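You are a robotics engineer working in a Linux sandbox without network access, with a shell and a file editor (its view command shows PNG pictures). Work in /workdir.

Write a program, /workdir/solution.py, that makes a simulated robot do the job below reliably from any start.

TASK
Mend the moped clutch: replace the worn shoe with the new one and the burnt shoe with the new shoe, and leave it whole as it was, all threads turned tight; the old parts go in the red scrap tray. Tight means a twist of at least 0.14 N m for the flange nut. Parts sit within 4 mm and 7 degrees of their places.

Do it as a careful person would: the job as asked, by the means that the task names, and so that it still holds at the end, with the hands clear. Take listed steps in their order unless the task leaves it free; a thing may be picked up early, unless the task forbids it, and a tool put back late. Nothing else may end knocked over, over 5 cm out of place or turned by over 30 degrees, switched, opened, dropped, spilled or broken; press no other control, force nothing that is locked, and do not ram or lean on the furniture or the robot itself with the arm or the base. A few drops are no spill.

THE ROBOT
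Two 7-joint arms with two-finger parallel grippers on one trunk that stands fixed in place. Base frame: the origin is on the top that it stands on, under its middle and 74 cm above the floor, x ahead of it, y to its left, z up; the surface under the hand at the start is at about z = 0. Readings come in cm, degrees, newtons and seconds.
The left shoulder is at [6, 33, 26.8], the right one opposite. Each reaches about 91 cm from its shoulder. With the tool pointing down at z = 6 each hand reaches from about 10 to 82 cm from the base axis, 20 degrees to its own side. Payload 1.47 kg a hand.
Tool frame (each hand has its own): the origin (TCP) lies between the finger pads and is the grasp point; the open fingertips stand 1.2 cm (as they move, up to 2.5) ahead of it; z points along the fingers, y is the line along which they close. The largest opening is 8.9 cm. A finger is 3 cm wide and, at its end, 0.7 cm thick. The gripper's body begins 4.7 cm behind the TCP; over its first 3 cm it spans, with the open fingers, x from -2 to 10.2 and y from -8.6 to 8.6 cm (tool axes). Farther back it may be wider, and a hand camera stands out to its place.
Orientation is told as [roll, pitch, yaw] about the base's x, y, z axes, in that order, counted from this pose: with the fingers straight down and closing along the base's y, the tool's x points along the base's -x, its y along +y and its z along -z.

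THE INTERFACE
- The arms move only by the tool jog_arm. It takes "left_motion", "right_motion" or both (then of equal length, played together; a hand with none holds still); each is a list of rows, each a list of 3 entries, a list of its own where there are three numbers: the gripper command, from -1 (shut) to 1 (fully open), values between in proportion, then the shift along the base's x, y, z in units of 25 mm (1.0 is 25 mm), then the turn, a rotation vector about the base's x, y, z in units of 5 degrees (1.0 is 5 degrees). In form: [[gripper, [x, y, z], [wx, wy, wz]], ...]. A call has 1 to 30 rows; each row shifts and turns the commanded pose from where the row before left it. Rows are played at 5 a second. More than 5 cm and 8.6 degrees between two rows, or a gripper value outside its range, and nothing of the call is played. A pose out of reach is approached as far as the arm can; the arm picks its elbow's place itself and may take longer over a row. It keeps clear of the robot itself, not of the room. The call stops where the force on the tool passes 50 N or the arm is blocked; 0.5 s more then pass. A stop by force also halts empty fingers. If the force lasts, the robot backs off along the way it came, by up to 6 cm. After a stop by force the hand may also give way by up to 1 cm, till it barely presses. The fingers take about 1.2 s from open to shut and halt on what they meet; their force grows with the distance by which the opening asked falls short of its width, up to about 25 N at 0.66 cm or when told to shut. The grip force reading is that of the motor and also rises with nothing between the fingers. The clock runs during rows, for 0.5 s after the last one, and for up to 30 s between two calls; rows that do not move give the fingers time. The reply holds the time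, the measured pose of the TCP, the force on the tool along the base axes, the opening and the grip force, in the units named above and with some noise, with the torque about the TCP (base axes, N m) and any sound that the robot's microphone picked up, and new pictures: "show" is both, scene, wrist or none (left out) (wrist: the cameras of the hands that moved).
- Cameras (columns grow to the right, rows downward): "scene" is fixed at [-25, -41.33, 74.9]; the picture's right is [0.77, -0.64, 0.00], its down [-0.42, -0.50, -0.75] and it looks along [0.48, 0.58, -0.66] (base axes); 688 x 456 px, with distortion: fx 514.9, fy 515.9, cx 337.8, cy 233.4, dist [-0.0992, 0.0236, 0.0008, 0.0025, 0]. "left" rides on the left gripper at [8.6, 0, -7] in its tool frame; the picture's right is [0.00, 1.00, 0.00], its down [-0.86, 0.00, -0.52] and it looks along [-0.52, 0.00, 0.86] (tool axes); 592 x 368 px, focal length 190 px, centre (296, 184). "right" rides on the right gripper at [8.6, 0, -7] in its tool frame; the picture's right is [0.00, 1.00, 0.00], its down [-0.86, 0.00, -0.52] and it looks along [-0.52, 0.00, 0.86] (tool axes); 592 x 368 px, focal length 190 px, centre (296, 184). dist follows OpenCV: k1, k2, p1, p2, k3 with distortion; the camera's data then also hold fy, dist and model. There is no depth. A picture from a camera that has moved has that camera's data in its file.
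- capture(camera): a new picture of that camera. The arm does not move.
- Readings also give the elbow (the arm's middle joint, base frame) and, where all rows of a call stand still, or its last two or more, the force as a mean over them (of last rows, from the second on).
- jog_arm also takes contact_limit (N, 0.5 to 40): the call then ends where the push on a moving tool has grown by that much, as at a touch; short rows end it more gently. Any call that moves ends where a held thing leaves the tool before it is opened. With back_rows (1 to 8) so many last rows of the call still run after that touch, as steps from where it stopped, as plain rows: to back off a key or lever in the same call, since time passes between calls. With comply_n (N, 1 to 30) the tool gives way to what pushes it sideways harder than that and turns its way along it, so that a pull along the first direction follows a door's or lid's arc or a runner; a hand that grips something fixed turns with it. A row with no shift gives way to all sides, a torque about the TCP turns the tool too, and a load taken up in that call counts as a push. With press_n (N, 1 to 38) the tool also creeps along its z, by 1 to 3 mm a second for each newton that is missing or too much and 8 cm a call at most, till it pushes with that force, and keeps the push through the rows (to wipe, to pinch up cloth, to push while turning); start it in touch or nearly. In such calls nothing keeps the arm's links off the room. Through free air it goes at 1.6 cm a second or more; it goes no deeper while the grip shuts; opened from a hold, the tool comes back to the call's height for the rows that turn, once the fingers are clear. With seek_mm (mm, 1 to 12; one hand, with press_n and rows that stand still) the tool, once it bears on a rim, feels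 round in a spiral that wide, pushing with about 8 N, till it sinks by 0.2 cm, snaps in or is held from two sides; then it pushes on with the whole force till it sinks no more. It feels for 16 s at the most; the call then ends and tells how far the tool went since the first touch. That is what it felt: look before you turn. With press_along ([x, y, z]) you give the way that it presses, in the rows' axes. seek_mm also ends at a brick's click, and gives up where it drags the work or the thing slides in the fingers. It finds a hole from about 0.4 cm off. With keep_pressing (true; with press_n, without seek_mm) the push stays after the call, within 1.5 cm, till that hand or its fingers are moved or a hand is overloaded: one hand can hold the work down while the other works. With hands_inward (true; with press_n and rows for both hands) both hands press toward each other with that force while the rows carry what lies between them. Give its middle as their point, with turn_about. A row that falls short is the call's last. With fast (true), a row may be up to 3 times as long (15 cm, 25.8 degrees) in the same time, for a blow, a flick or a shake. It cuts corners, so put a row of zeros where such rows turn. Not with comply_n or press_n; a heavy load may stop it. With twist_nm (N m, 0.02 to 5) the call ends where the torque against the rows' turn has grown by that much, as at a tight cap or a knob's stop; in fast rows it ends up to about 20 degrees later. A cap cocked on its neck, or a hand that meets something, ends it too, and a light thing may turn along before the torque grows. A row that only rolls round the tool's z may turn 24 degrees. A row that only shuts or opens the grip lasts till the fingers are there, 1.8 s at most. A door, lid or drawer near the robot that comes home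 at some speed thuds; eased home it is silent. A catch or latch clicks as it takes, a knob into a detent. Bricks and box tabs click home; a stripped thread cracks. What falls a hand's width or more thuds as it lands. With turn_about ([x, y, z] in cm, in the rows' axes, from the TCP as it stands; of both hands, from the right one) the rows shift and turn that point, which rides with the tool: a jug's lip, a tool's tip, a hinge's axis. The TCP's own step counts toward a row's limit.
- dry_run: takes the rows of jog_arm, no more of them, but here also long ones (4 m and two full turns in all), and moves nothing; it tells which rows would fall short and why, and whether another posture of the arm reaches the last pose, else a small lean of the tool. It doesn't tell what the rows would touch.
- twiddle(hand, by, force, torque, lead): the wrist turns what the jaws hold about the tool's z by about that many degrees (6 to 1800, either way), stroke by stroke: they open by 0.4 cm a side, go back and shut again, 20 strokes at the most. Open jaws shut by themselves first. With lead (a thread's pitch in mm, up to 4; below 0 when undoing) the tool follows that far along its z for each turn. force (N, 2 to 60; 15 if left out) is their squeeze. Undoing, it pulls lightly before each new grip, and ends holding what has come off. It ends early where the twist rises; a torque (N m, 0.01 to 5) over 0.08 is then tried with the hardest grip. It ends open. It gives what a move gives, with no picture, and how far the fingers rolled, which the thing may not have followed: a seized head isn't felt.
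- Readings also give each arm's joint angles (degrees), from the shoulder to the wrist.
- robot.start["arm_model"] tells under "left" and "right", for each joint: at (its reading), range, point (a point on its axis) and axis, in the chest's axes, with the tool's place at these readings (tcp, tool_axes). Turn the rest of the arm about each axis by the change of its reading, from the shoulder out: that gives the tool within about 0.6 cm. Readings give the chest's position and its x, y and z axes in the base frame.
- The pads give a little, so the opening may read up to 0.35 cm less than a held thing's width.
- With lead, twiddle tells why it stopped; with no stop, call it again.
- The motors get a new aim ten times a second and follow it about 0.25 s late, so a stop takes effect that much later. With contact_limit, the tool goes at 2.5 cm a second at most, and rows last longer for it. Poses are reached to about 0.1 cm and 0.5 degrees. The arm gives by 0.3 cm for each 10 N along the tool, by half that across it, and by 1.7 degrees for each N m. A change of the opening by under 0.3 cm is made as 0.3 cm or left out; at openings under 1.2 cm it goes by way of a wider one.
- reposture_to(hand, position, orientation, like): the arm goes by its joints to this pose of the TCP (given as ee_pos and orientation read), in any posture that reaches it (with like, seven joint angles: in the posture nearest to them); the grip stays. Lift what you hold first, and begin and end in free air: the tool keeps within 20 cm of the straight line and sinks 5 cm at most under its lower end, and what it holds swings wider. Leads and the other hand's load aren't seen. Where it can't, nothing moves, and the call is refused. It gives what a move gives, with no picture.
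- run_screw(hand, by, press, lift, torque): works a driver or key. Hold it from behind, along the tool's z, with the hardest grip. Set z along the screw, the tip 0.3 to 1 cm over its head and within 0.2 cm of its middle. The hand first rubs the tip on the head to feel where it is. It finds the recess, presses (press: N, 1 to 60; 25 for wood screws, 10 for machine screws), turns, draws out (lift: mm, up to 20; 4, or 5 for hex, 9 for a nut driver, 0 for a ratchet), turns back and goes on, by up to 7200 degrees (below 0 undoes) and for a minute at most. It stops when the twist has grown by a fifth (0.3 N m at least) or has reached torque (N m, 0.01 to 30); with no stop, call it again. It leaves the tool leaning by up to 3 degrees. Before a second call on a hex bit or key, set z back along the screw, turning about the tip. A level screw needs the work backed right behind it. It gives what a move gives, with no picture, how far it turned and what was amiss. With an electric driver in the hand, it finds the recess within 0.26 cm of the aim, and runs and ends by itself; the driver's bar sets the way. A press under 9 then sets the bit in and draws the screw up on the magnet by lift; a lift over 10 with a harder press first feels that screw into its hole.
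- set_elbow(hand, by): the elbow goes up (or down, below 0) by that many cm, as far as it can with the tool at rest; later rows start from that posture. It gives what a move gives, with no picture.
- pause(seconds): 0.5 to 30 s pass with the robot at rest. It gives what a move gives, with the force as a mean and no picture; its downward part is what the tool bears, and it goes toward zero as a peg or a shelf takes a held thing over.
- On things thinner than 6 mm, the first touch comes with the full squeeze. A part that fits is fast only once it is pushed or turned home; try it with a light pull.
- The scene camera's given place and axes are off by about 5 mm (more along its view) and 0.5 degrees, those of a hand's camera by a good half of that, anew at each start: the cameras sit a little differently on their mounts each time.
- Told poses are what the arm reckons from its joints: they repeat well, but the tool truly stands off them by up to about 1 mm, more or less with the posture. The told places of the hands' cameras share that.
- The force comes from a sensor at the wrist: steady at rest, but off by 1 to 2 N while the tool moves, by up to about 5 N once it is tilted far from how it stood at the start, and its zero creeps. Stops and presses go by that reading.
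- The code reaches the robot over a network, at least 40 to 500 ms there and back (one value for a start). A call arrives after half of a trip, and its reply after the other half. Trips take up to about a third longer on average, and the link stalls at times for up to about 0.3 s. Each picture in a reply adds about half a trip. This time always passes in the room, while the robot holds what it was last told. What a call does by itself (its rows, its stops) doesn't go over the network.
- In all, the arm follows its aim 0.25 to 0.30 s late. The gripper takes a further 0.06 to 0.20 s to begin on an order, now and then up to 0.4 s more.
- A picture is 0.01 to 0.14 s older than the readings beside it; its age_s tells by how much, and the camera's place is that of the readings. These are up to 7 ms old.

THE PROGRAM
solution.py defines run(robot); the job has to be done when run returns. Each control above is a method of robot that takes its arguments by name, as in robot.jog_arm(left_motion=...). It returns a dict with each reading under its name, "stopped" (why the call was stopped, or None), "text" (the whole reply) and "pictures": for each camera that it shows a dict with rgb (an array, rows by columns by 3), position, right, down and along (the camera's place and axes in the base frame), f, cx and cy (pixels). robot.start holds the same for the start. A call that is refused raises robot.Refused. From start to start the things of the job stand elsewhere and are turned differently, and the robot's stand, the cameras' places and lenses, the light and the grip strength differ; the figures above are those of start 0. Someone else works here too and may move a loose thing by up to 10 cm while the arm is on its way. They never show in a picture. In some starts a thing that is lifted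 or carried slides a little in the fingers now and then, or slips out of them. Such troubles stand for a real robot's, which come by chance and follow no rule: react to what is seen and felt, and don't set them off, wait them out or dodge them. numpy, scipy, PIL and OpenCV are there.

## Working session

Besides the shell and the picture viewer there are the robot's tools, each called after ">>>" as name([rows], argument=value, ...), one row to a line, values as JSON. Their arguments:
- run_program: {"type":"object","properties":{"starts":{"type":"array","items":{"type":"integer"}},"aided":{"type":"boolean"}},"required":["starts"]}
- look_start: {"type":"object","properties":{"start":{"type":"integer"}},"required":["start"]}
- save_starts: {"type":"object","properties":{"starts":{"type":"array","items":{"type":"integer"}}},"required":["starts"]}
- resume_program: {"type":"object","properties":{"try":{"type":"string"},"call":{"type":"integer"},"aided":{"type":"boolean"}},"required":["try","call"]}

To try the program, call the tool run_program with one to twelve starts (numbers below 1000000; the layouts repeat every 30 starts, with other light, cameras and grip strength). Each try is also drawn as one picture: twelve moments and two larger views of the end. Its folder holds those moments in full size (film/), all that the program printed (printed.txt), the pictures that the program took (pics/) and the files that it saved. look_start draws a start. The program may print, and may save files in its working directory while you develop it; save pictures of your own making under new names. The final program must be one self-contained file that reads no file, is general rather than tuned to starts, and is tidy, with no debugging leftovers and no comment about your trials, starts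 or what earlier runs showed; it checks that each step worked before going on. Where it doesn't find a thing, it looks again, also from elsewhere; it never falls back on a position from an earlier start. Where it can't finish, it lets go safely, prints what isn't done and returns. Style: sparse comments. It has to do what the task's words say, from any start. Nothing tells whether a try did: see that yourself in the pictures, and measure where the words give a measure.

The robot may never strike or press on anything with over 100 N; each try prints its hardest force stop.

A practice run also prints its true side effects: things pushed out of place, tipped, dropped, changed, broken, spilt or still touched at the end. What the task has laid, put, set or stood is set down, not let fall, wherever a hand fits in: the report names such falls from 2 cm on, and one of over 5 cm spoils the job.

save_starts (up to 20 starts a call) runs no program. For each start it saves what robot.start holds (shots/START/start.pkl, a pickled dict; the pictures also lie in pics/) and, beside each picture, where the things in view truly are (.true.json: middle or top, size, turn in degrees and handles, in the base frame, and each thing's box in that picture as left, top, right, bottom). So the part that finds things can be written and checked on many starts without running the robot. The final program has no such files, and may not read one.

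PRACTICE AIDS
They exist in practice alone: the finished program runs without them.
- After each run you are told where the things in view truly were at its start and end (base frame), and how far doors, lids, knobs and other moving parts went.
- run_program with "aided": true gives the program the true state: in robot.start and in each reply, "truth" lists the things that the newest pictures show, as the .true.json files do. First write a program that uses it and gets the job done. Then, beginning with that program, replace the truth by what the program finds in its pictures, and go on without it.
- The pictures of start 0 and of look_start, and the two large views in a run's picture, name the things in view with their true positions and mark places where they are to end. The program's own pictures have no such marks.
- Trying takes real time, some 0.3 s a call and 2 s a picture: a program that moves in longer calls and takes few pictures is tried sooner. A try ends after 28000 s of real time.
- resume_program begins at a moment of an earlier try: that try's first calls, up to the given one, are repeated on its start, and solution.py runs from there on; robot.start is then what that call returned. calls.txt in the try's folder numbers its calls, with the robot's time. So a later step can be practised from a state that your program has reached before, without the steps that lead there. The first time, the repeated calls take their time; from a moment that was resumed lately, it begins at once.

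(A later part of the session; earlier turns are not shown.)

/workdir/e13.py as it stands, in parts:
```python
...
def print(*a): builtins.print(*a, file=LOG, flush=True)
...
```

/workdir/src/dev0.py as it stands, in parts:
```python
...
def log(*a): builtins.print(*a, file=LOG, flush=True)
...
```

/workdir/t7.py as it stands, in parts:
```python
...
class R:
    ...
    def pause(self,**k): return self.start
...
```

>>> run_program(starts=[14,17,18,19,22,23], aided=true)

```text
start 14: the program ran to its end; ended at 1882 s after 1169 calls; force stops 0; side effects: none; picture: runs/030_start14/film.png
truly, at the start (base frame, cm): new shoe middle [34.4, 18.6, 1.4], turned 91.0 degrees; new shoe middle [20.8, 19.0, 1.4], turned -10.0 degrees; blue shoe spring middle [29.7, 5.7, 5.9], turned 175.0 degrees; blue shoe spring middle [29.3, 0.3, 5.9], turned 175.0 degrees; clutch bell middle [29.5, 3.0, 6.1], turned -90.0 degrees; flange nut middle [29.5, 3.0, 9.3], turned -90.0 degrees; worn shoe middle [31.4, 2.8, 4.9], turned -90.0 degrees; burnt shoe middle [27.6, 3.2, 4.9], turned 90.0 degrees; red scrap tray top [30.5, -16.5, 0.4], turned -90.0 degrees; clutch leaflet middle [61.6, 9.8, 13.3], turned -86.0 degrees; long head nut middle [36.0, 40.6, 2.1], turned -90.0 degrees; red plug cap middle [41.4, 43.8, 3.4], turned -90.0 degrees; thick washer middle [30.8, 40.6, 2.1], turned -90.0 degrees; red scrap tray middle [30.5, -16.5, 1.3], turned -90.0 degrees; long head nut middle [36.0, 45.0, 2.1], turned -90.0 degrees; hollow dowel middle [25.6, 40.6, 1.6], turned -90.0 degrees
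truly, at the end (base frame, cm): new shoe middle [29.8, 2.8, 7.1], turned -83.0 degrees; new shoe middle [34.2, 16.1, 1.5], turned -17.0 degrees; blue shoe spring middle [38.2, -10.1, 1.5], turned -169.0 degrees; blue shoe spring middle [16.1, 6.0, 0.5], turned -152.0 degrees; clutch bell middle [41.5, 5.5, 3.1], turned -106.0 degrees; flange nut middle [36.3, 7.4, 0.7], turned 41.0 degrees; worn shoe middle [31.4, 2.9, 4.9], turned -88.0 degrees; burnt shoe middle [27.5, 3.2, 4.9], turned 90.0 degrees; red scrap tray top [30.5, -16.5, 0.4], turned -90.0 degrees; clutch leaflet middle [62.4, 9.9, 13.3], turned -84.0 degrees; red scrap tray middle [30.5, -16.5, 1.3], turned -90.0 degrees; long head nut middle [36.0, 40.6, 2.1], turned -90.0 degrees; thick washer middle [30.8, 40.6, 2.1], turned -90.0 degrees; red plug cap middle [41.4, 43.8, 3.4], turned -90.0 degrees; hollow dowel middle [25.6, 40.6, 1.6], turned -90.0 degrees; long head nut middle [36.0, 45.0, 2.1], turned -90.0 degrees

start 17: the program ran to its end; ended at 1723 s after 962 calls; force stops 1, the hardest at 64 N; side effects: none; picture: runs/030_start17/film.png
truly, at the start (base frame, cm): new shoe middle [1.1, 11.2, 1.4], turned 89.0 degrees; new shoe middle [27.2, 27.2, 1.4], turned 143.0 degrees; blue shoe spring middle [19.7, 5.7, 5.9], turned 175.0 degrees; clutch bell middle [19.5, 3.0, 6.1], turned -90.0 degrees; flange nut middle [19.5, 3.0, 9.3], turned -90.0 degrees; worn shoe middle [21.4, 2.8, 4.9], turned -90.0 degrees; burnt shoe middle [17.6, 3.2, 4.9], turned 90.0 degrees; red scrap tray top [20.5, -16.5, 0.4], turned -90.0 degrees; clutch leaflet middle [52.4, 1.1, 13.3], turned -89.0 degrees; red plug cap middle [31.4, 43.8, 3.4], turned -90.0 degrees; long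 head nut middle [26.0, 40.6, 2.1], turned -90.0 degrees; red scrap tray middle [20.5, -16.5, 1.3], turned -90.0 degrees; long head nut middle [26.0, 45.0, 2.1], turned -90.0 degrees; thick washer middle [20.8, 40.6, 2.1], turned -90.0 degrees; new spark plug middle [31.4, 51.6, 4.7], turned -90.0 degrees; thick washer middle [20.8, 45.0, 2.1], turned -90.0 degrees
truly, at the end (base frame, cm): new shoe middle [33.4, 25.8, 1.4], turned 3.0 degrees; new shoe middle [44.6, 39.9, 1.4], turned -59.0 degrees; blue shoe spring middle [22.0, 15.9, 0.5], turned 175.0 degrees; blue shoe spring middle [27.6, -0.1, 0.5], turned 100.0 degrees; clutch bell middle [20.2, -0.6, 6.3], turned -104.0 degrees; flange nut middle [18.5, 15.3, 1.0], turned -37.0 degrees; worn shoe middle [21.4, 2.9, 4.9], turned -89.0 degrees; burnt shoe middle [17.6, 3.2, 4.9], turned 91.0 degrees; red scrap tray top [20.5, -16.7, 0.4], turned -91.0 degrees; long head nut middle [26.0, 40.6, 2.1], turned -90.0 degrees; red plug cap middle [31.4, 43.8, 3.4], turned -90.0 degrees; thick washer middle [20.8, 40.6, 2.1], turned -90.0 degrees; long head nut middle [26.0, 45.0, 2.1], turned -90.0 degrees; thick washer middle [20.8, 45.0, 2.1], turned -90.0 degrees; hollow dowel middle [15.6, 40.6, 1.6], turned -90.0 degrees; wooden peg board middle [23.8, 47.2, 1.2], turned -90.0 degrees

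start 18: the program ran to its end; ended at 539 s after 219 calls; force stops 0; side effects: none; picture: runs/030_start18/film.png
truly, at the start (base frame, cm): new shoe middle [6.0, 12.9, 1.4], turned 115.0 degrees; new shoe middle [30.0, 31.5, 1.4], turned 127.0 degrees; clutch bell middle [19.5, 8.0, 6.1], turned -90.0 degrees; flange nut middle [19.5, 8.0, 9.3], turned -90.0 degrees; worn shoe middle [21.4, 7.8, 4.9], turned -90.0 degrees; burnt shoe middle [17.6, 8.2, 4.9], turned 90.0 degrees; red scrap tray top [20.5, -11.5, 0.4], turned -90.0 degrees; clutch leaflet middle [50.4, 7.5, 13.3], turned -93.0 degrees; red plug cap middle [31.4, 48.8, 3.4], turned -90.0 degrees; new spark plug middle [31.4, 56.6, 4.7], turned -90.0 degrees; engine leaflet middle [51.4, 74.0, 13.3], turned -90.0 degrees; wooden peg board middle [23.8, 52.2, 1.2], turned -90.0 degrees; red scrap tray middle [20.5, -11.5, 1.3], turned -90.0 degrees
truly, at the end (base frame, cm): new shoe middle [6.0, 12.9, 1.4], turned 115.0 degrees; new shoe middle [30.0, 31.5, 1.4], turned 127.0 degrees; blue shoe spring middle [28.5, 7.6, 0.5], turned 167.0 degrees; blue shoe spring middle [19.9, 22.3, 0.5], turned 174.0 degrees; clutch bell middle [24.0, -30.0, 2.5], turned -90.0 degrees; flange nut middle [38.0, -22.0, 0.7], turned -169.0 degrees; worn shoe middle [21.4, 7.8, 4.9], turned -90.0 degrees; burnt shoe middle [17.5, 8.2, 4.9], turned 90.0 degrees; red scrap tray top [20.5, -11.5, 0.4], turned -90.0 degrees; red scrap tray middle [20.5, -11.5, 1.3], turned -90.0 degrees; clutch leaflet middle [50.4, 7.5, 13.3], turned -93.0 degrees

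start 19: the program ran to its end; ended at 1612 s after 959 calls; force stops 0; side effects: none; picture: runs/030_start19/film.png
truly, at the start (base frame, cm): new shoe middle [18.6, 23.3, 1.4], turned -120.0 degrees; new shoe middle [16.1, 8.0, 1.4], turned 126.0 degrees; blue shoe spring middle [29.7, 5.7, 5.9], turned 175.0 degrees; blue shoe spring middle [29.3, 0.3, 5.9], turned 175.0 degrees; clutch bell middle [29.5, 3.0, 6.1], turned -90.0 degrees; flange nut middle [29.5, 3.0, 9.3], turned -90.0 degrees; worn shoe middle [31.4, 2.8, 4.9], turned -90.0 degrees; burnt shoe middle [27.6, 3.2, 4.9], turned 90.0 degrees; red scrap tray top [30.5, -16.5, 0.4], turned -90.0 degrees; red scrap tray middle [30.5, -16.5, 1.3], turned -90.0 degrees; clutch leaflet middle [57.8, -3.8, 13.3], turned -105.0 degrees; long head nut middle [36.0, 40.6, 2.1], turned -90.0 degrees; red plug cap middle [41.4, 43.8, 3.4], turned -90.0 degrees; thick washer middle [30.8, 40.6, 2.1], turned -90.0 degrees; long head nut middle [36.0, 45.0, 2.1], turned -90.0 degrees; hollow dowel middle [25.6, 40.6, 1.6], turned -90.0 degrees
truly, at the end (base frame, cm): new shoe middle [10.5, -13.8, 1.4], turned 79.0 degrees; new shoe middle [15.9, 8.0, 1.4], turned 125.0 degrees; blue shoe spring middle [29.6, 6.2, 1.3], turned 155.0 degrees; blue shoe spring middle [37.9, 1.0, 0.5], turned -5.0 degrees; clutch bell middle [26.1, 3.2, 6.1], turned -48.0 degrees; flange nut middle [22.6, 17.7, 0.7], turned 175.0 degrees; worn shoe middle [31.4, 2.9, 4.9], turned -89.0 degrees; burnt shoe middle [27.6, 3.1, 4.9], turned 92.0 degrees; red scrap tray top [30.5, -16.5, 0.4], turned -90.0 degrees; red scrap tray middle [30.5, -16.5, 1.3], turned -90.0 degrees

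start 22: the program crashed; ended at 272 s after 60 calls; force stops 1, the hardest at 66 N; side effects: none; picture: runs/030_start22/film.png
truly, at the start (base frame, cm): new shoe middle [2.8, 16.5, 1.4], turned 171.0 degrees; new shoe middle [24.3, 18.4, 1.4], turned 25.0 degrees; clutch bell middle [14.5, 3.0, 6.1], turned -90.0 degrees; flange nut middle [14.5, 3.0, 9.3], turned -90.0 degrees; worn shoe middle [16.4, 2.8, 4.9], turned -90.0 degrees; burnt shoe middle [12.6, 3.2, 4.9], turned 90.0 degrees; red scrap tray top [15.5, -16.5, 0.4], turned -90.0 degrees; clutch leaflet middle [44.7, -6.2, 13.3], turned -82.0 degrees; red plug cap middle [26.4, 43.8, 3.4], turned -90.0 degrees; new spark plug middle [26.4, 51.6, 4.7], turned -90.0 degrees; wooden peg board middle [18.8, 47.2, 1.2], turned -90.0 degrees
truly, at the end (base frame, cm): new shoe middle [2.8, 16.5, 1.4], turned 171.0 degrees; new shoe middle [24.3, 18.4, 1.4], turned 25.0 degrees; blue shoe spring middle [14.7, 5.7, 5.9], turned 175.0 degrees; blue shoe spring middle [14.3, 0.3, 5.9], turned 175.0 degrees; clutch bell middle [14.5, 3.0, 6.1], turned -90.0 degrees; flange nut middle [28.3, -0.2, 0.7], turned -174.0 degrees; worn shoe middle [16.4, 2.8, 4.9], turned -90.0 degrees; burnt shoe middle [12.6, 3.2, 4.9], turned 90.0 degrees; red scrap tray top [15.5, -16.5, 0.4], turned -90.0 degrees; clutch leaflet middle [44.7, -6.2, 13.3], turned -82.0 degrees; red scrap tray middle [15.5, -16.5, 1.3], turned -90.0 degrees; long head nut middle [21.0, 40.6, 2.1], turned -90.0 degrees; thick washer middle [15.8, 40.6, 2.1], turned -90.0 degrees; red plug cap middle [26.4, 43.8, 3.4], turned -90.0 degrees; hollow dowel middle [10.6, 40.6, 1.6], turned -90.0 degrees
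Traceback (most recent call last):
  File "solution.py", line 1510, in persist
    return step()
  File "solution.py", line 1369, in put_aside
    self.park(part)
    ~~~~~~~~~^^^^^^
  File "solution.py", line 1237, in park
    if self.set_down(part, place):
       ~~~~~~~~~~~~~^^^^^^^^^^^^^
  File "solution.py", line 1204, in set_down
    arm.lower(raised(goal, -.8 if tilt_of(place) < 3 else 0), 2.5, .18)
    ~~~~~~~~~^^^^^^^^^^^^^^^^^^^^^^^^^^^^^^^^^^^^^^^^^^^^^^^^^^^^^^^^^^
  File "solution.py", line 243, in lower
    return self.follow(path, contact_limit=limit)
           ~~~~~~~~~~~^^^^^^^^^^^^^^^^^^^^^^^^^^^
  File "solution.py", line 206, in follow
    stopped = self.play(part, **options)
  File "solution.py", line 200, in play
    return self.call('jog_arm', **rows, **options)
           ~~~~~~~~~^^^^^^^^^^^^^^^^^^^^^^^^^^^^^^
  File "solution.py", line 190, in call
    raise Dropped('a part slipped out of the fingers')
<run_path>.Dropped: a part slipped out of the fingers

During handling of the above exception, another exception occurred:

Traceback (most recent call last):
  File "solution.py", line 1631, in run
    job.persist(step)
    ~~~~~~~~~~~^^^^^^
  File "solution.py", line 1513, in persist
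    self.let_go()
    ~~~~~~~~~~~^^
  File "solution.py", line 1195, in let_go
    self.locate(part)
    ~~~~~~~~~~~^^^^^^
  File "solution.py", line 1053, in locate
    arm.go(at_height(arm.aim, max(arm.z, 19)))
    ~~~~~~^^^^^^^^^^^^^^^^^^^^^^^^^^^^^^^^^^^^
  File "solution.py", line 227, in go
    self.follow(line(self.aim, goal, step))
    ~~~~~~~~~~~^^^^^^^^^^^^^^^^^^^^^^^^^^^^
  File "solution.py", line 216, in follow
    raise Mishap(f'the arm did not get to its place ({stopped})')
<run_path>.Mishap: the arm did not get to its place (stopped in row 2 (left hand): the held thing left the tool; the commanded pose is now the measured one)

start 23: the program ran to its end; ended at 953 s after 412 calls; force stops 0; side effects: none; picture: runs/030_start23/film.png
truly, at the start (base frame, cm): new shoe middle [6.1, 17.9, 1.4], turned -115.0 degrees; new shoe middle [41.2, 26.2, 1.4], turned -91.0 degrees; blue shoe spring middle [29.3, 0.3, 5.9], turned 175.0 degrees; clutch bell middle [29.5, 3.0, 6.1], turned -90.0 degrees; flange nut middle [29.5, 3.0, 9.3], turned -90.0 degrees; worn shoe middle [31.4, 2.8, 4.9], turned -90.0 degrees; burnt shoe middle [27.6, 3.2, 4.9], turned 90.0 degrees; red scrap tray top [30.5, -16.5, 0.4], turned -90.0 degrees; red scrap tray middle [30.5, -16.5, 1.3], turned -90.0 degrees; clutch leaflet middle [59.7, 2.8, 13.3], turned -88.0 degrees; long head nut middle [36.0, 40.6, 2.1], turned -90.0 degrees; thick washer middle [30.8, 40.6, 2.1], turned -90.0 degrees; red plug cap middle [41.4, 43.8, 3.4], turned -90.0 degrees
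truly, at the end (base frame, cm):
```

```bash
cd /workdir; for s in 14 17 18 19 23; do echo "#### $s"; grep "RESULT\|GIVEN\|STOP\|lag" runs/030_start$s/log.txt | cut -c1-170; done; echo; grep -v "refit\|   at " runs/030_start22/log.txt | tail -9 | cut -c1-250
```

```text
#### 14
[134 382] RESULT ('nut', (0, np.float64(0.0)), 'ok', ([36.8, 7.5, 0.7], 30.0, 0), 38)
[142 396]    STOP stopped in row 10 (left hand): the held thing left the tool; the comma [40.6, 12.98, 9.93] 0.0
[147 401] RESULT ('bell', "Dropped('a part slipped out of the fingers')")
[509 921] RESULT ('new shoe', "Mishap('the new shoe could not be picked up')")
[564 1000] RESULT ('spring', "Mishap('the spring is not to be seen')")
[766 1295] RESULT ('spring', (14, np.float64(5.0)), 'ok', ([16.1, 6.0, 0.5], -152.0, 0), 277)
[771 1300] RESULT ('nut', "Mishap('the nut is out of reach')")
[824 1396]    STOP stopped in row 20 (left hand): the held thing left the tool; the comma [31.79, 18.02, 8.46] 0.0
[842 1424] RESULT ('new shoe', (89, np.float64(5.2)), 'ok', ([31.3, 15.2, 1.4], -23.0, 0), 107)
[1169 1882] RESULT ('new shoe', "Mishap('the new shoe could not be picked up')")
#### 17
[170 453]    lag 0.12 20.07 t: 453.4 | left_ee_pos: [43.52, 38.69, 18.95] | left_orientation: [-8.2, 1.6, -23.1] | left_wrist_force: [-0.3, 0.1, -0.1] | left_moment: [0.0
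[171 455]    lag 0.22 12.46 t: 455.0 | left_ee_pos: [43.44, 38.61, 19.01] | left_orientation: [-6.3, -1.2, -30.5] | left_wrist_force: [-0.5, -0.1, -0.3] | left_moment: [0
[172 456]    lag 0.28 8.38 t: 456.3 | left_ee_pos: [43.39, 38.58, 19.0] | left_orientation: [-4.9, -2.7, -34.9] | left_wrist_force: [-0.4, -0.2, -0.1] | left_moment: [0.0
[184 472] RESULT ('new shoe', "Mishap('the arm did not get to its place ()')")
[214 518] RESULT ('spring', (0, np.float64(0.0)), 'ok', ([24.5, 11.6, 0.5], -52.0, 0), 28)
[262 588] RESULT ('spring', "Mishap('the spring is out of reach')")
[345 736] RESULT ('new shoe', (91, np.float64(-0.2)), 'ok', ([27.7, 25.8, 1.4], -147.0, 0), 114)
[762 1415] RESULT ('nut', "Mishap('the nut could not be picked up')")
[817 1501] RESULT ('bell', "Mishap('the bell is not to be seen')")
[879 1581] RESULT ('spring', "Mishap('the spring could not be picked up')")
[962 1722] RESULT ('new shoe', (89, np.float64(5.2)), 'ok', ([33.4, 25.8, 1.4], 3.0, 0), 118)
#### 18
[160 442] RESULT ('spring', "Mishap('the left arm could not change its posture (it found no way there; nothing moved)')")
[219 539] GIVEN UP Mishap('the arm did not get to its place ()')
#### 19
[145 396] RESULT ('spring', "Mishap('the spring is not to be seen')")
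[176 445] RESULT ('new shoe', (0, np.float64(0.0)), 'ok', ([40.9, -2.5, 1.4], -172.0, 0), 26)
[230 520] RESULT ('bell', "Mishap('the bell is not to be seen')")
[565 1008] RESULT ('spring', "Mishap('the spring could not be picked up')")
[900 1513] RESULT ('nut', "Mishap('the nut does not come to lie upright')")
[953 1606]    lag 2.67 0.11 t: 1605.6 | left_ee_pos: [10.72, -15.98, 6.12] | left_orientation: [-27.6, 73.9, -66.8] | left_wrist_force: [-0.1, 0.3, -0.7] | left_moment: [
[954 1606]    lag 2.52 0.55 t: 1606.4 | left_ee_pos: [10.85, -16.06, 6.14] | left_orientation: [-27.9, 73.8, -66.6] | left_wrist_force: [0.1, 0.0, -0.8] | left_moment: [0
[955 1607]    lag 2.47 0.56 t: 1607.2 | left_ee_pos: [10.96, -16.02, 6.14] | left_orientation: [-27.7, 73.9, -66.4] | left_wrist_force: [-0.1, -0.2, -0.7] | left_moment: 
[957 1610]    lag 2.6 0.11 t: 1610.5 | left_ee_pos: [10.96, -16.02, 19.4] | left_orientation: [-27.7, 73.8, -66.4] | left_wrist_force: [0.0, 0.2, -0.9] | left_moment: [0.
[958 1611]    lag 2.63 0.04 t: 1611.3 | left_ee_pos: [10.96, -16.01, 19.37] | left_orientation: [-27.7, 73.9, -66.4] | left_wrist_force: [0.0, 0.3, -0.8] | left_moment: [
[959 1612]    lag 2.62 0.04 t: 1612.1 | left_ee_pos: [10.96, -16.01, 19.38] | left_orientation: [-27.7, 73.9, -66.4] | left_wrist_force: [0.0, 0.2, -0.8] | left_moment: [
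[959 1612] GIVEN UP Mishap('the arm did not get to its place ()')
#### 23
[412 952] GIVEN UP Mishap('the arm did not get to its place ()')

[47 201] twiddle  (14.41 2.99 12.79 y-46.9 t-0.4,1.3) 2.64
[48 252] twiddle it has come off its thread and is still held (14.39 3.00 13.62 y-24.6 t-0.1,1.7) 1.68
[50 254]    path 1 16
[52 256]    reposture [ 18. -85.  42. 147.  43. 100.  73.] [-14. -92.  63. 146.  68. 107. 172.] None
[53 262]    reposture [ 30. -92.  31. 146.  34. 107.  21.] [ 110.  -32.  -35.  153.  -21.   56. -113.] None
[54 264]    reposture [  74.  -32.    0.  153.    0.   56. -130.] [  74.  -26.    0.  154.    0.   52. -130.] None
[55 264]    path 12 15 14 13 11 11 9 7 6 6 6 6 6
[58 270] DROPPED nut (28.09 -0.10 0.87 y-84.3 t0.0,-0.2) 0.0
[60 272]    STOP stopped in row 2 (left hand): the held thing left the tool; the comman [28.02, -0.03, 7.5] 0.0
```

```bash
cd /workdir && cut -c1-260 runs/030_start22/log.txt | grep -v "refit" | tail -24; tail -22 runs/030_start22/calls.txt; for s in 18 23; do grep -B7 "FAILED" runs/030_start$s/log.txt | cut -c1-240 | tail -18; done
```

```text
[31 41]    path 12 
[32 45]    at (14.48 3.36 16.98 y60.9 t0.1,0.0) [103. -32. -28. 153. -17.  57. -31.]
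[34 45]    path 12 
[35 48]    at (14.50 3.35 17.01 y-29.0 t0.1,0.0) [ 121.  -39.  -44.  152.  -30.   62. -110.]
[36 48] calibrated 4 ok n1094 0.86 d[ 0.09 -0.41  0.  ] r[ 0.  0. -0.] [ 0.16  0.06 -0.11] [0.21 0.17 0.05]
[37 48]    path 1 
[38 50]    at (14.48 3.32 17.05 y-24.0 t0.0,0.1) [ 120.  -38.  -43.  152.  -29.   61. -106.]
[39 51]    reposture [  97.  -38.  -22.  152.  -14.   61. -118.] [  97.  -30.  -22.  153.  -13.   56. -119.] None
[40 52]    reposture [  74.  -30.    0.  153.    0.   56. -130.] [  74.  -28.    0.  153.    0.   55. -130.] None
[41 52]    path 19 
[42 57]    at (14.56 2.97 14.94 y120.2 t0.1,-0.1) [ 46. -28.  28. 154.  16.  52.   1.]
[42 57] approach nut 23.29 6 1.68 (14.58 2.97 11.40 y120.1 t0.0,0.0)
[46 127] twiddle  (14.42 2.95 12.24 y-47.8 t0.1,0.8) 2.64
[47 201] twiddle  (14.41 2.99 12.79 y-46.9 t-0.4,1.3) 2.64
[48 252] twiddle it has come off its thread and is still held (14.39 3.00 13.62 y-24.6 t-0.1,1.7) 1.68
[50 254]    path 1 16
[51 255]    at (14.38 2.94 15.97 y-24.5 t0.1,0.2) [-10. -85.  64. 147.  65. 100. 175.]
[52 256]    reposture [ 18. -85.  42. 147.  43. 100.  73.] [-14. -92.  63. 146.  68. 107. 172.] None
[53 262]    reposture [ 30. -92.  31. 146.  34. 107.  21.] [ 110.  -32.  -35.  153.  -21.   56. -113.] None
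[54 264]    reposture [  74.  -32.    0.  153.    0.   56. -130.] [  74.  -26.    0.  154.    0.   52. -130.] None
[55 264]    path 12 15 14 13 11 11 9 7 6 6 6 6 6
[56 267]    at (27.96 0.01 6.37 y35.2 t-0.0,-0.1) [ 64.   4.  -8. 144.   1.  32. -89.]
[58 270] DROPPED nut (28.09 -0.10 0.87 y-84.3 t0.0,-0.2) 0.0
[60 272]    STOP stopped in row 2 (left hand): the held thing left the tool; the comman [28.02, -0.03, 7.5] 0.0
39 51.2 s reposture_to
40 52.5 s reposture_to
41 52.7 s dry_run
42 57.3 s jog_arm
43 57.3 s capture
44 58.6 s jog_arm
45 61.8 s jog_arm
46 127.1 s twiddle
47 201.0 s twiddle
48 252.3 s twiddle
49 253.9 s jog_arm
50 254.3 s dry_run
51 255.1 s jog_arm
52 256.0 s reposture_to
53 262.3 s reposture_to
54 263.9 s reposture_to
55 264.0 s dry_run
56 267.0 s jog_arm
57 268.8 s jog_arm
58 270.4 s jog_arm
59 271.4 s jog_arm
60 272.3 s jog_arm
[143 413]    reposture [ 83. -19.   0. 146.   0.  52.  50.] [ 81. -17.   2. 146.   1.  51.  48.] None
[144 413]    short:  12: the arm is stretched; short by 0.6 cm and 3.0 degrees; no clear p
[145 413]    short:  17: the arm is stretched; short by 0.6 cm and 1.0 degrees; no clear p
[146 413]    path 27 15 13 11 9 8 6 6 6 6 6 6 6 6 6 6 7 7 7 7 7 7 7 7 7 7 7 7
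[147 421]    at (31.22 9.40 6.78 y85.8 t-68.8,-30.1) [ 102.  -86. -125.  143. -174.  -13.   11.]
[150 424]    short:  13: joint 1, 5 at its end (1 is at the shoulder); short by 0.2 cm and
[151 424]    short:  13: joint 1, 5 at its end (1 is at the shoulder); short by 0.2 cm and
[153 427] FAILED Mishap('the left arm could not change its posture (it found no way there; nothing moved)') [('persist', 1510), ('put_aside', 1369), ('park', 1236), ('carry', 1214), ('travel', 932), ('straighten', 924), ('reposture', 262)]
--
[205 502]    path 23 
[206 513]    at (19.80 8.15 12.82 y100.8 t27.5,5.9) [ 64.  -4.   2. 139.  -6.  73. -11.]
[206 513] approach nut 80.04 6 2.0 (19.44 9.67 8.13 y100.9 t27.4,5.8)
[209 520] gripped nut 1.68 0.2 [0.  0.9 1.4]
[211 522]    path 24 10 10 10 8 8 7 6 6 7 7 7 6 6 6 6 6 6 6 6 6 6 6 6 7
[212 528]    at (37.99 -21.94 6.59 y101.1 t14.5,2.8) [ 61.  58.   0.  55.  -5.  82. -16.]
[214 532] set down nut 0.02 (38.07 -22.06 0.02 y40.6 t-0.2,-0.1) (38.04 -22.00 3.12 y100.6 t14.5,2.7)
[217 537] FAILED Mishap('the arm did not get to its place ()') [('persist', 1510), ('put_aside', 1369), ('park', 1239), ('locate', 1053), ('go', 227), ('follow', 216)]
[401 899]    path 14 
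[402 933]    at (2.80 -12.03 8.14 y91.4 t-15.3,23.1) [ 68.   6.  21. 142.  53.  26. -44.]
[402 933] approach bell 67.49 315 0.5 (1.64 -12.91 3.55 y91.2 t-15.3,23.1)
[405 942] gripped bell 0.57 0.4 [ 0.6  0.5 -1.1]
[407 946]    short:  9: the arm would meet the robot's body; short by 1.2 cm and 2.0 degre
[408 946]    short:  6: the arm would meet the other arm; short by 2.0 cm and 1.0 degrees;
[409 946]    short:  6: the arm would meet the other arm; short by 2.0 cm and 1.0 degrees;
[410 949] FAILED Mishap('the arm did not get to its place ()') [('persist', 1510), ('put_aside', 1369), ('park', 1236), ('carry', 1214), ('travel', 932), ('straighten', 922), ('go', 227), ('follow', 216)]
```

```bash
cd /workdir && for d in runs/02[89]_* runs/030_*; do f=$d/log.txt; echo "$d $(grep -m1 -B1 'approach nut' $f | head -1 | sed 's/.*at (//' | cut -c1-90) => $(grep -m1 'come off' $f | sed 's/.*held//') $(grep -A9 -m1 'come off' $f | grep -m1 '   at ' | sed 's/.*) //')"; done
```

```text
runs/028_start20 19.42 3.02 14.87 y60.2 t0.2,0.2) [ 52. -22.  13. 152.   6.  50. -59.] =>  (19.51 3.00 12.69 y-49.3 t0.7,0.4) 1.68 [ 18. -32.  29. 174.  25.  37.  94.]
runs/028_start24 19.53 7.97 14.89 y59.9 t0.0,0.0) [ 70. -32.  -8. 160.  -6.  52. -54.] =>  (19.43 8.08 12.87 y-39.7 t-0.7,0.2) 1.68 [-15.  10.  60. 142. -15.  34. 138.]
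runs/028_start26 24.40 13.01 14.96 y119.7 t0.0,0.1) [ 54. -35.  -7. 162.  -5.  54.  -9.] =>  (24.50 13.03 12.83 y-18.9 t-0.2,-0.6) 1.67 [  8.   6.  29. 142.  -5.  33. -97.]
runs/028_start27 14.43 3.15 14.97 y59.9 t0.2,0.1) [ 74. -26.  -0. 155.  -0.  51. -46.] =>  (14.47 3.08 12.80 y-49.9 t-0.8,-0.0) 1.68 [ 21. -34.  35. 174.  30.  39.  96.]
runs/028_start4 24.57 8.14 15.02 y120.3 t-0.2,0.2) [ 42. -26.  11. 155.   7.  51. -12.] =>  (24.47 8.07 12.59 y-29.2 t0.7,-0.3) 1.68 [ -3. -31.  38. 172.  31.  38.  97.]
runs/028_start7 14.59 7.94 14.95 y59.8 t0.2,0.1) [ 54. -38.  17. 162.  13.  56. -60.] =>  (14.51 8.08 12.69 y-49.7 t-0.4,0.7) 1.67 [-16.   3.  70. 147.  -6.  32. 129.]
runs/029_start10 29.60 -6.86 14.84 y120.0 t0.2,0.0) [ 51.   5.   8. 125.  -1.  50.   0.] =>  (29.55 -7.01 12.74 y-89.3 t0.1,0.6) 1.67 [ 33.   5.  12. 118.  -1.  58. 131.]
runs/029_start11 29.51 -7.00 14.98 y120.0 t0.0,0.1) [ 36.   5.  24. 125.  -2.  50.   1.] =>  (29.53 -6.93 12.78 y-90.3 t-0.3,-0.7) 1.67 [ 31.   5.  10. 143.  -2.  32. 134.]
runs/029_start13 24.63 8.05 14.94 y120.2 t-0.0,0.2) [ 39. -26.  14. 155.   8.  51. -13.] =>  (24.51 8.05 12.70 y-30.6 t-0.6,0.1) 1.68 [  72.  -27.   -2.  174.   -2.   33. -109.]
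runs/029_start24 19.52 8.06 14.76 y120.3 t0.0,0.1) [ 58. -32.   4. 160.   3.  52.  -0.] =>  (19.40 7.98 12.80 y-40.2 t-0.0,0.4) 1.68 [-59. -11. 104. 145.  20.  34. 109.]
runs/029_start27 14.43 3.13 14.91 y60.0 t0.1,-0.1) [ 69. -26.   6. 155.   3.  50. -48.] =>  (14.51 3.00 12.71 y-50.3 t0.5,0.4) 1.68 [ 18. -52.  31. 159.  25.  70. 106.]
runs/029_start5 24.48 3.07 14.96 y120.1 t-0.1,-0.2) [ 46. -17.  12. 148.   5.  49.  -5.] =>  (24.39 3.04 12.75 y-38.9 t-0.5,-0.8) 1.68 [  8. -68.  45. 158.  41.  84.  90.]
runs/030_start14 29.48 2.95 14.88 y119.8 t0.1,0.2) [ 41. -11.  11. 142.   3.  48. -10.] =>  (29.51 3.00 12.71 y-71.2 t0.4,0.8) 1.68 [  2.  10.  30. 137.  -9.  35. 118.]
runs/030_start17 19.63 2.99 14.94 y120.2 t0.0,0.4) [ 42. -23.  24. 151.  12.  50.  -4.] =>  (19.59 3.00 12.77 y-40.6 t0.6,1.0) 1.73 [-33. -18.  78. 152.  31.  36.  98.]
runs/030_start18 19.58 7.99 14.83 y120.2 t-0.1,0.3) [ 58. -32.   4. 160.   3.  52.  -1.] =>  (19.47 8.01 12.66 y-39.5 t-0.6,-0.3) 1.68 [-22. -21.  61. 159.  32.  35.  90.]
runs/030_start19 29.52 2.96 14.98 y120.5 t0.0,0.1) [ 31. -11.  20. 142.   5.  49. -12.] =>  (29.46 3.04 12.72 y-70.2 t0.8,0.5) 1.68 [ 11.  -9.  22. 157.   6.  31. 107.]
runs/030_start22 14.56 2.97 14.94 y120.2 t0.1,-0.1) [ 46. -28.  28. 154.  16.  52.   1.] =>  (14.39 3.00 13.62 y-24.6 t-0.1,1.7) 1.68 [-10. -85.  64. 147.  65. 100. 175.]
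runs/030_start23 29.62 2.99 14.95 y120.0 t-0.2,0.2) [ 64. -11. -12. 142.  -2.  48.  -6.] =>  (29.50 3.01 12.81 y-69.4 t-0.5,-0.7) 1.67 [  0.  10.  32. 137. -10.  34. 121.]
```

View /workdir/runs/030_start22/film.png

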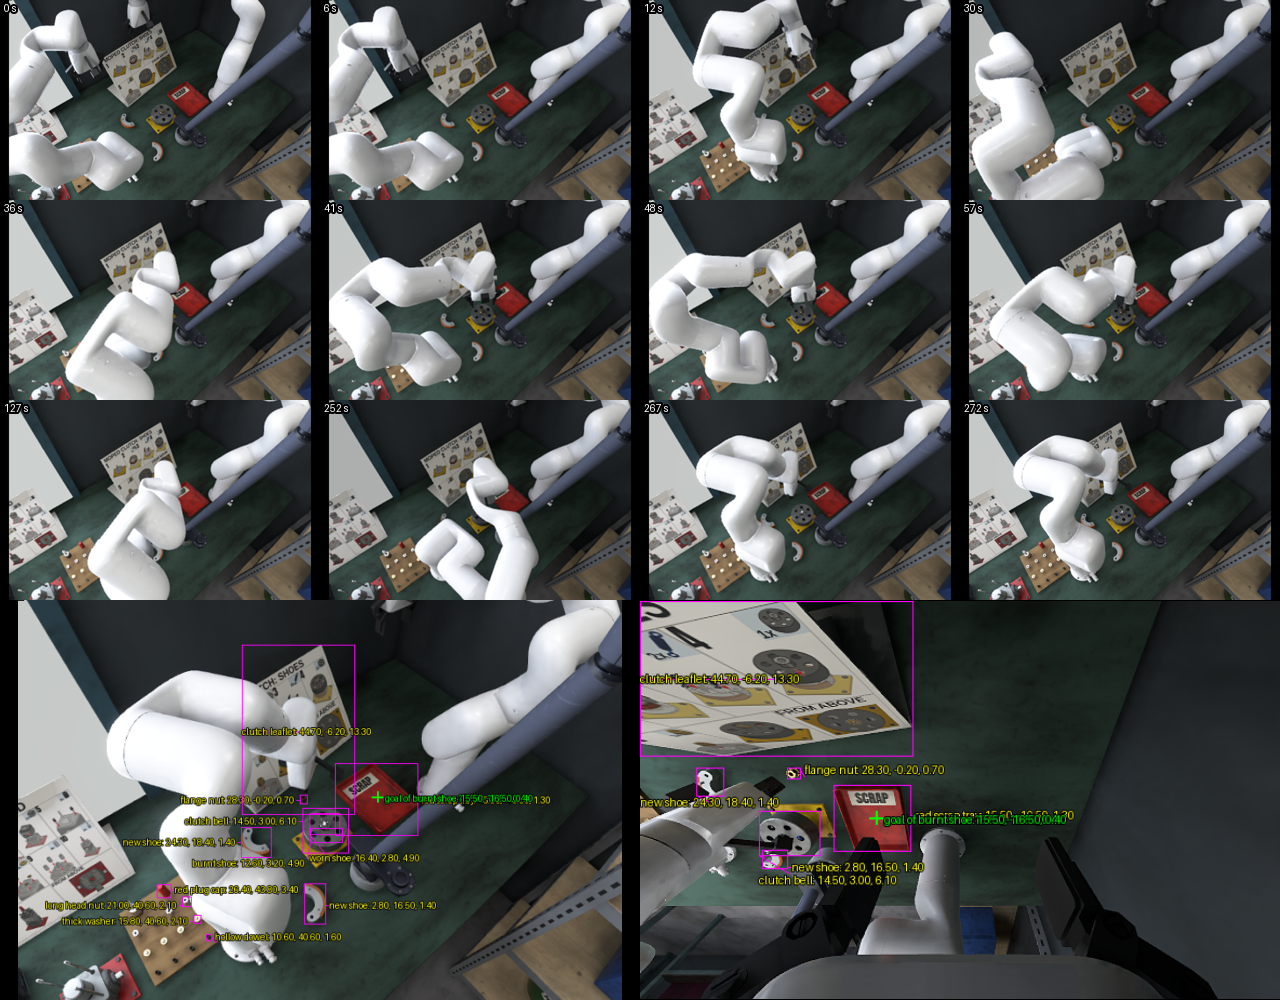

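```bash
cd /workdir && cat > solution.py <<'EOF'
def run(robot):
    def show(tag, r):
        print(tag, 't', r['t'], 'z', r['left_ee_pos'][2], 'yaw', r['left_orientation'][2], [round(a) for a in r['left_joint angles']], r['left_width'], r['stopped'], '|', [l for l in r['text'].split('\n') if 'roll' in l or 'stroke' in l])
        return r
    def back(deg):
        n = int(abs(deg) / 20) + 1
        return show('back %d' % deg, robot.jog_arm(left_motion=[[2 * 2.7 / 8.9 - 1, [0, 0, 0], [0, 0, deg / n / 5]]] * n))
    r = show('start', robot.pause(seconds=.5))
    yaw0 = r['left_orientation'][2]
    for by, offset in ((-60, 0), (-120, -60), (-180, -120), (-240, -120), (-360, -120), (-360, -60), (-720, -120)):
        d = (yaw0 + offset - r['left_orientation'][2]) % -360
        if d < -1 and d > -359: back(d)
        r = show('by %d' % by, robot.twiddle(hand='left', by=by, force=30, lead=-1.25))
EOF
```

```text
(no output)
```

>>> resume_program(try="runs/030_start22", call=45)

```text
start 22: the program ran to its end; ended at 220 s after 14 calls; force stops 0; side effects: none; picture: runs/031_start22/film.png
truly, at the start (base frame, cm): new shoe middle [2.8, 16.5, 1.4], turned 171.0 degrees; new shoe middle [24.3, 18.4, 1.4], turned 25.0 degrees; clutch bell middle [14.5, 3.0, 6.1], turned -90.0 degrees; flange nut middle [14.5, 3.0, 9.3], turned -90.0 degrees; worn shoe middle [16.4, 2.8, 4.9], turned -90.0 degrees; burnt shoe middle [12.6, 3.2, 4.9], turned 90.0 degrees; red scrap tray top [15.5, -16.5, 0.4], turned -90.0 degrees; clutch leaflet middle [44.7, -6.2, 13.3], turned -82.0 degrees; red plug cap middle [26.4, 43.8, 3.4], turned -90.0 degrees; new spark plug middle [26.4, 51.6, 4.7], turned -90.0 degrees; wooden peg board middle [18.8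, 47.2, 1.2], turned -90.0 degrees
truly, at the end (base frame, cm): new shoe middle [2.8, 16.5, 1.4], turned 171.0 degrees; new shoe middle [24.3, 18.4, 1.4], turned 25.0 degrees; clutch bell middle [14.5, 3.0, 6.1], turned -90.0 degrees; flange nut middle [14.5, 3.0, 10.0], turned 150.0 degrees; worn shoe middle [16.4, 2.8, 4.9], turned -90.0 degrees; burnt shoe middle [12.6, 3.2, 4.9], turned 90.0 degrees; red scrap tray top [15.5, -16.5, 0.4], turned -90.0 degrees; red scrap tray middle [15.5, -16.5, 1.3], turned -90.0 degrees; clutch leaflet middle [44.7, -6.2, 13.3], turned -82.0 degrees; hollow dowel middle [10.6, 40.6, 1.6], turned -90.0 degrees; red plug cap middle [26.4, 43.8, 3.4], turned -90.0 degrees; hollow dowel middle [10.6, 45.0, 1.6], turned -90.0 degrees
start t 62.8 z 11.52 yaw 120.6 [45, -23, 30, 157, 16, 44, 2] 3.25 None | []
by -60 t 69.7 z 11.58 yaw -179.4 [35, -26, 41, 157, 24, 46, 56] 2.64 None | ['fingers rolled: -60.0', 'strokes: 1']
back -120 t 71.7 z 11.56 yaw 60.3 [56, -22, 19, 158, 10, 44, -53] 2.64 None | []
by -120 t 82.1 z 11.66 yaw -179.5 [35, -27, 41, 157, 24, 46, 56] 2.64 None | ['fingers rolled: -120.0', 'strokes: 2']
back -179 t 84.5 z 11.63 yaw 0.4 [66, -21, 8, 158, 4, 43, -108] 2.64 None | []
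by -180 t 95.8 z 11.76 yaw -179.5 [35, -26, 41, 156, 23, 47, 57] 2.64 None | ['fingers rolled: -180.0', 'strokes: 2']
back -179 t 98.2 z 11.73 yaw 0.3 [67, -21, 8, 158, 4, 43, -109] 2.64 None | []
by -240 t 109.8 z 11.82 yaw -119.6 [24, -32, 52, 156, 33, 50, 109] 2.64 None | ['fingers rolled: -240.0', 'strokes: 2']
back -239 t 112.8 z 11.8 yaw 0.5 [67, -21, 8, 158, 4, 43, -108] 2.64 None | []
by -360 t 137.4 z 12.01 yaw -179.1 [36, -27, 40, 157, 23, 47, 58] 2.64 None | ['fingers rolled: -360.0', 'strokes: 3']
back -120 t 139.6 z 12.0 yaw 60.7 [58, -22, 17, 158, 10, 44, -53] 2.64 None | []
by -360 t 164.8 z 12.25 yaw -119.3 [26, -32, 50, 156, 32, 51, 110] 2.64 None | ['fingers rolled: -360.0', 'strokes: 3']
back -240 t 168.0 z 12.21 yaw 0.3 [68, -22, 6, 157, 4, 45, -108] 2.64 None | []
by -720 t 219.7 z 12.67 yaw -179.7 [37, -27, 39, 156, 22, 49, 58] 2.64 None | ['fingers rolled: -720.0', 'strokes: 5']
```

```bash
cd /workdir && cat > dl.sh <<'EOF'
#!/bin/bash
# dl.sh log from_call to_call [max lines]
awk -v a=$2 -v b=$3 '{n=substr($1,2)+0} n>=a && n<=b' runs/$1/log.txt | grep "DRILL\|found\|approach\|gripped\|missed\|set down\|dragged\|FAILED\|DROPPED\|STOP\|examine\|rival" | sed 's/np.float64//; s/ d\[.*//; s/  */ /g' | cut -c1-170 | head -${4:-24}
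EOF
chmod +x dl.sh; ./dl.sh 030_start14 147 509 20; echo; ./dl.sh 030_start14 510 564; echo;  ./dl.sh 030_start14 843 1169 22
```

```text
[149 404] approach new shoe 9.67 89 3.0 (21.25 20.54 2.75 y164.6 t0.0,0.0)
[153 414] gripped new shoe 3.0 0.03 [-0.1 -0.6 -0.1]
[160 423] ===== DRILL new shoe True (30.97 0.53 12.43 y-41.5 t-0.1,0.1)
[175 442] examine new shoe 4 1.07 (40.88 7.11 3.02 y-131.2 t34.8,-6.7) BAD n135 0.25
[175 442] rival 1.12 (41.23 6.12 4.32 y-172.8 t30.8,-4.4) 148.94
[175 442] found new shoe True [41.72 5.1 2.05] yaw -173 tilt 149 TRUE ([51.0, -1.7, 3.1], -80.0, 90)
[190 460] examine new shoe 5 1.03 (41.99 6.98 0.74 y-140.6 t-13.4,2.8) BAD n35 0.23
[190 460] rival 1.06 (42.11 7.08 2.84 y168.5 t-9.8,-7.2) 167.84
[190 460] found new shoe True [42.03 4.85 1.73] yaw 168 tilt 168 TRUE ([51.0, -1.7, 3.1], -80.0, 90)
[197 477] approach new shoe 114.06 9 2.75 (44.17 4.41 4.81 y44.3 t11.0,-28.2)
[202 483] missed new shoe 4.09 2.84
[218 506] examine new shoe 4 1.1 (41.98 5.92 0.29 y-136.4 t-37.9,-8.2) BAD n0 0.00
[218 506] rival 1.12 (42.14 7.07 1.89 y165.6 t-34.8,-11.1) 143.51
[218 506] found new shoe True [42.14 4.61 1.68] yaw 166 tilt 144 TRUE ([51.0, -1.7, 3.1], -80.0, 90)
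[233 523] examine new shoe 5 1.04 (41.82 7.09 0.78 y-147.7 t-4.5,0.2) BAD n196 0.24
[233 523] rival 1.08 (42.04 7.19 2.77 y169.2 t-7.9,-5.1) 170.6
[233 523] found new shoe True [41.94 4.99 1.64] yaw 169 tilt 171 TRUE ([51.0, -1.7, 3.1], -80.0, 90)
[235 532] approach new shoe 115.76 3 2.75 (42.00 3.58 4.40 y-165.6 t3.0,-45.6)
[238 536] missed new shoe 4.09 2.91
[253 555] examine new shoe 4 1.12 (42.30 5.96 0.59 y-125.6 t-36.7,-11.2) BAD n0 0.00

[511 925] approach spring 3.38 2 1.04 (14.14 2.17 2.72 y174.8 t0.0,0.0)
[515 934] gripped spring 1.06 -0.04 [0.4 0.3 0.1]
[517 938] ===== DRILL spring False (37.89 -11.18 6.12 y-3.2 t-14.3,-16.9)
[532 956] examine spring 4 0.17 (38.48 -10.29 1.83 y4.0 t-13.1,-35.9) BAD n39 0.37
[532 956] rival 0.15 (38.57 -10.47 1.78 y171.9 t-37.2,-35.9) 51.59
[532 956] found spring False [ 37.89 -11.18 0.52] yaw -3 tilt 0 TRUE ([38.2, -10.1, 1.5], -169.0, 155)
[559 989] examine spring 8 0.0 (52.42 -50.22 4.37 y93.4 t-12.2,6.9) BAD n0 0.00
[559 989] rival 0.0 (53.06 -45.27 6.19 y106.0 t-30.8,-37.3) 131.69
[559 989] found spring False [ 37.89 -11.18 0.52] yaw -3 tilt 0 TRUE ([38.2, -10.1, 1.5], -169.0, 155)
[559 989] FAILED Mishap('the spring is not to be seen') [('locate', 1057)]

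[844 1426] approach new shoe 8.0 75 3.0 (32.16 16.58 2.75 y151.3 t0.0,0.0)
[848 1434] gripped new shoe 3.0 -0.02 [0.1 0.5 0.8]
[850 1437] ===== DRILL new shoe True (33.28 4.31 8.69 y-10.4 t0.1,-0.2)
[865 1455] examine new shoe 4 0.42 (34.37 17.22 3.79 y-153.9 t37.7,-25.2) BAD n201 0.38
[865 1455] rival 0.44 (39.70 8.80 3.45 y151.7 t-30.6,-18.3) 144.37
[865 1455] found new shoe True [39.37 6.39 3.04] yaw 152 tilt 144 TRUE ([29.8, 2.8, 7.1], -83.0, 15)
[880 1472] examine new shoe 5 0.28 (40.21 7.66 2.06 y-162.0 t-27.3,-20.2) BAD n67 0.29
[880 1472] rival 0.3 (39.74 8.52 3.58 y153.8 t-28.1,-15.4) 147.98
[880 1472] found new shoe True [39.41 6.12 3.11] yaw 154 tilt 148 TRUE ([29.8, 2.8, 7.1], -83.0, 15)
[882 1482] approach new shoe 116.41 2 2.75 (39.96 5.82 6.41 y179.2 t-28.0,0.4)
[887 1487] missed new shoe 3.99 2.13
[906 1510] examine new shoe 4 0.41 (40.17 7.39 1.61 y-155.9 t-40.5,-19.3) BAD n28 0.29
[906 1510] rival 0.41 (40.12 7.23 1.57 y-155.9 t-44.5,-19.8) 48.7
[906 1510] found new shoe True [40.1 6.91 4.02] yaw -156 tilt 49 TRUE ([34.2, 16.1, 1.5], -17.0, 161)
[921 1527] examine new shoe 5 0.29 (40.11 7.54 1.80 y-162.2 t-29.9,-19.0) BAD n70 0.32
[921 1527] rival 0.31 (39.77 8.53 3.50 y151.9 t-29.9,-14.3) 146.84
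[921 1527] found new shoe True [39.37 6.13 3.09] yaw 152 tilt 147 TRUE ([29.8, 2.8, 7.1], -83.0, 15)
[923 1536] approach new shoe 117.18 2 2.75 (39.91 5.90 6.39 y177.5 t-29.3,1.3)
[925 1540] missed new shoe 4.03 1.39
[940 1558] examine new shoe 4 0.42 (40.29 7.35 1.74 y-155.7 t-40.4,-19.7) BAD n30 0.29
[940 1558] rival 0.42 (40.30 8.85 2.75 y147.6 t-43.4,-7.9) 135.88
[940 1558] found new shoe True [39.78 6.45 2.93] yaw 148 tilt 136 TRUE ([34.2, 16.1, 1.5], -17.0, 161)
```

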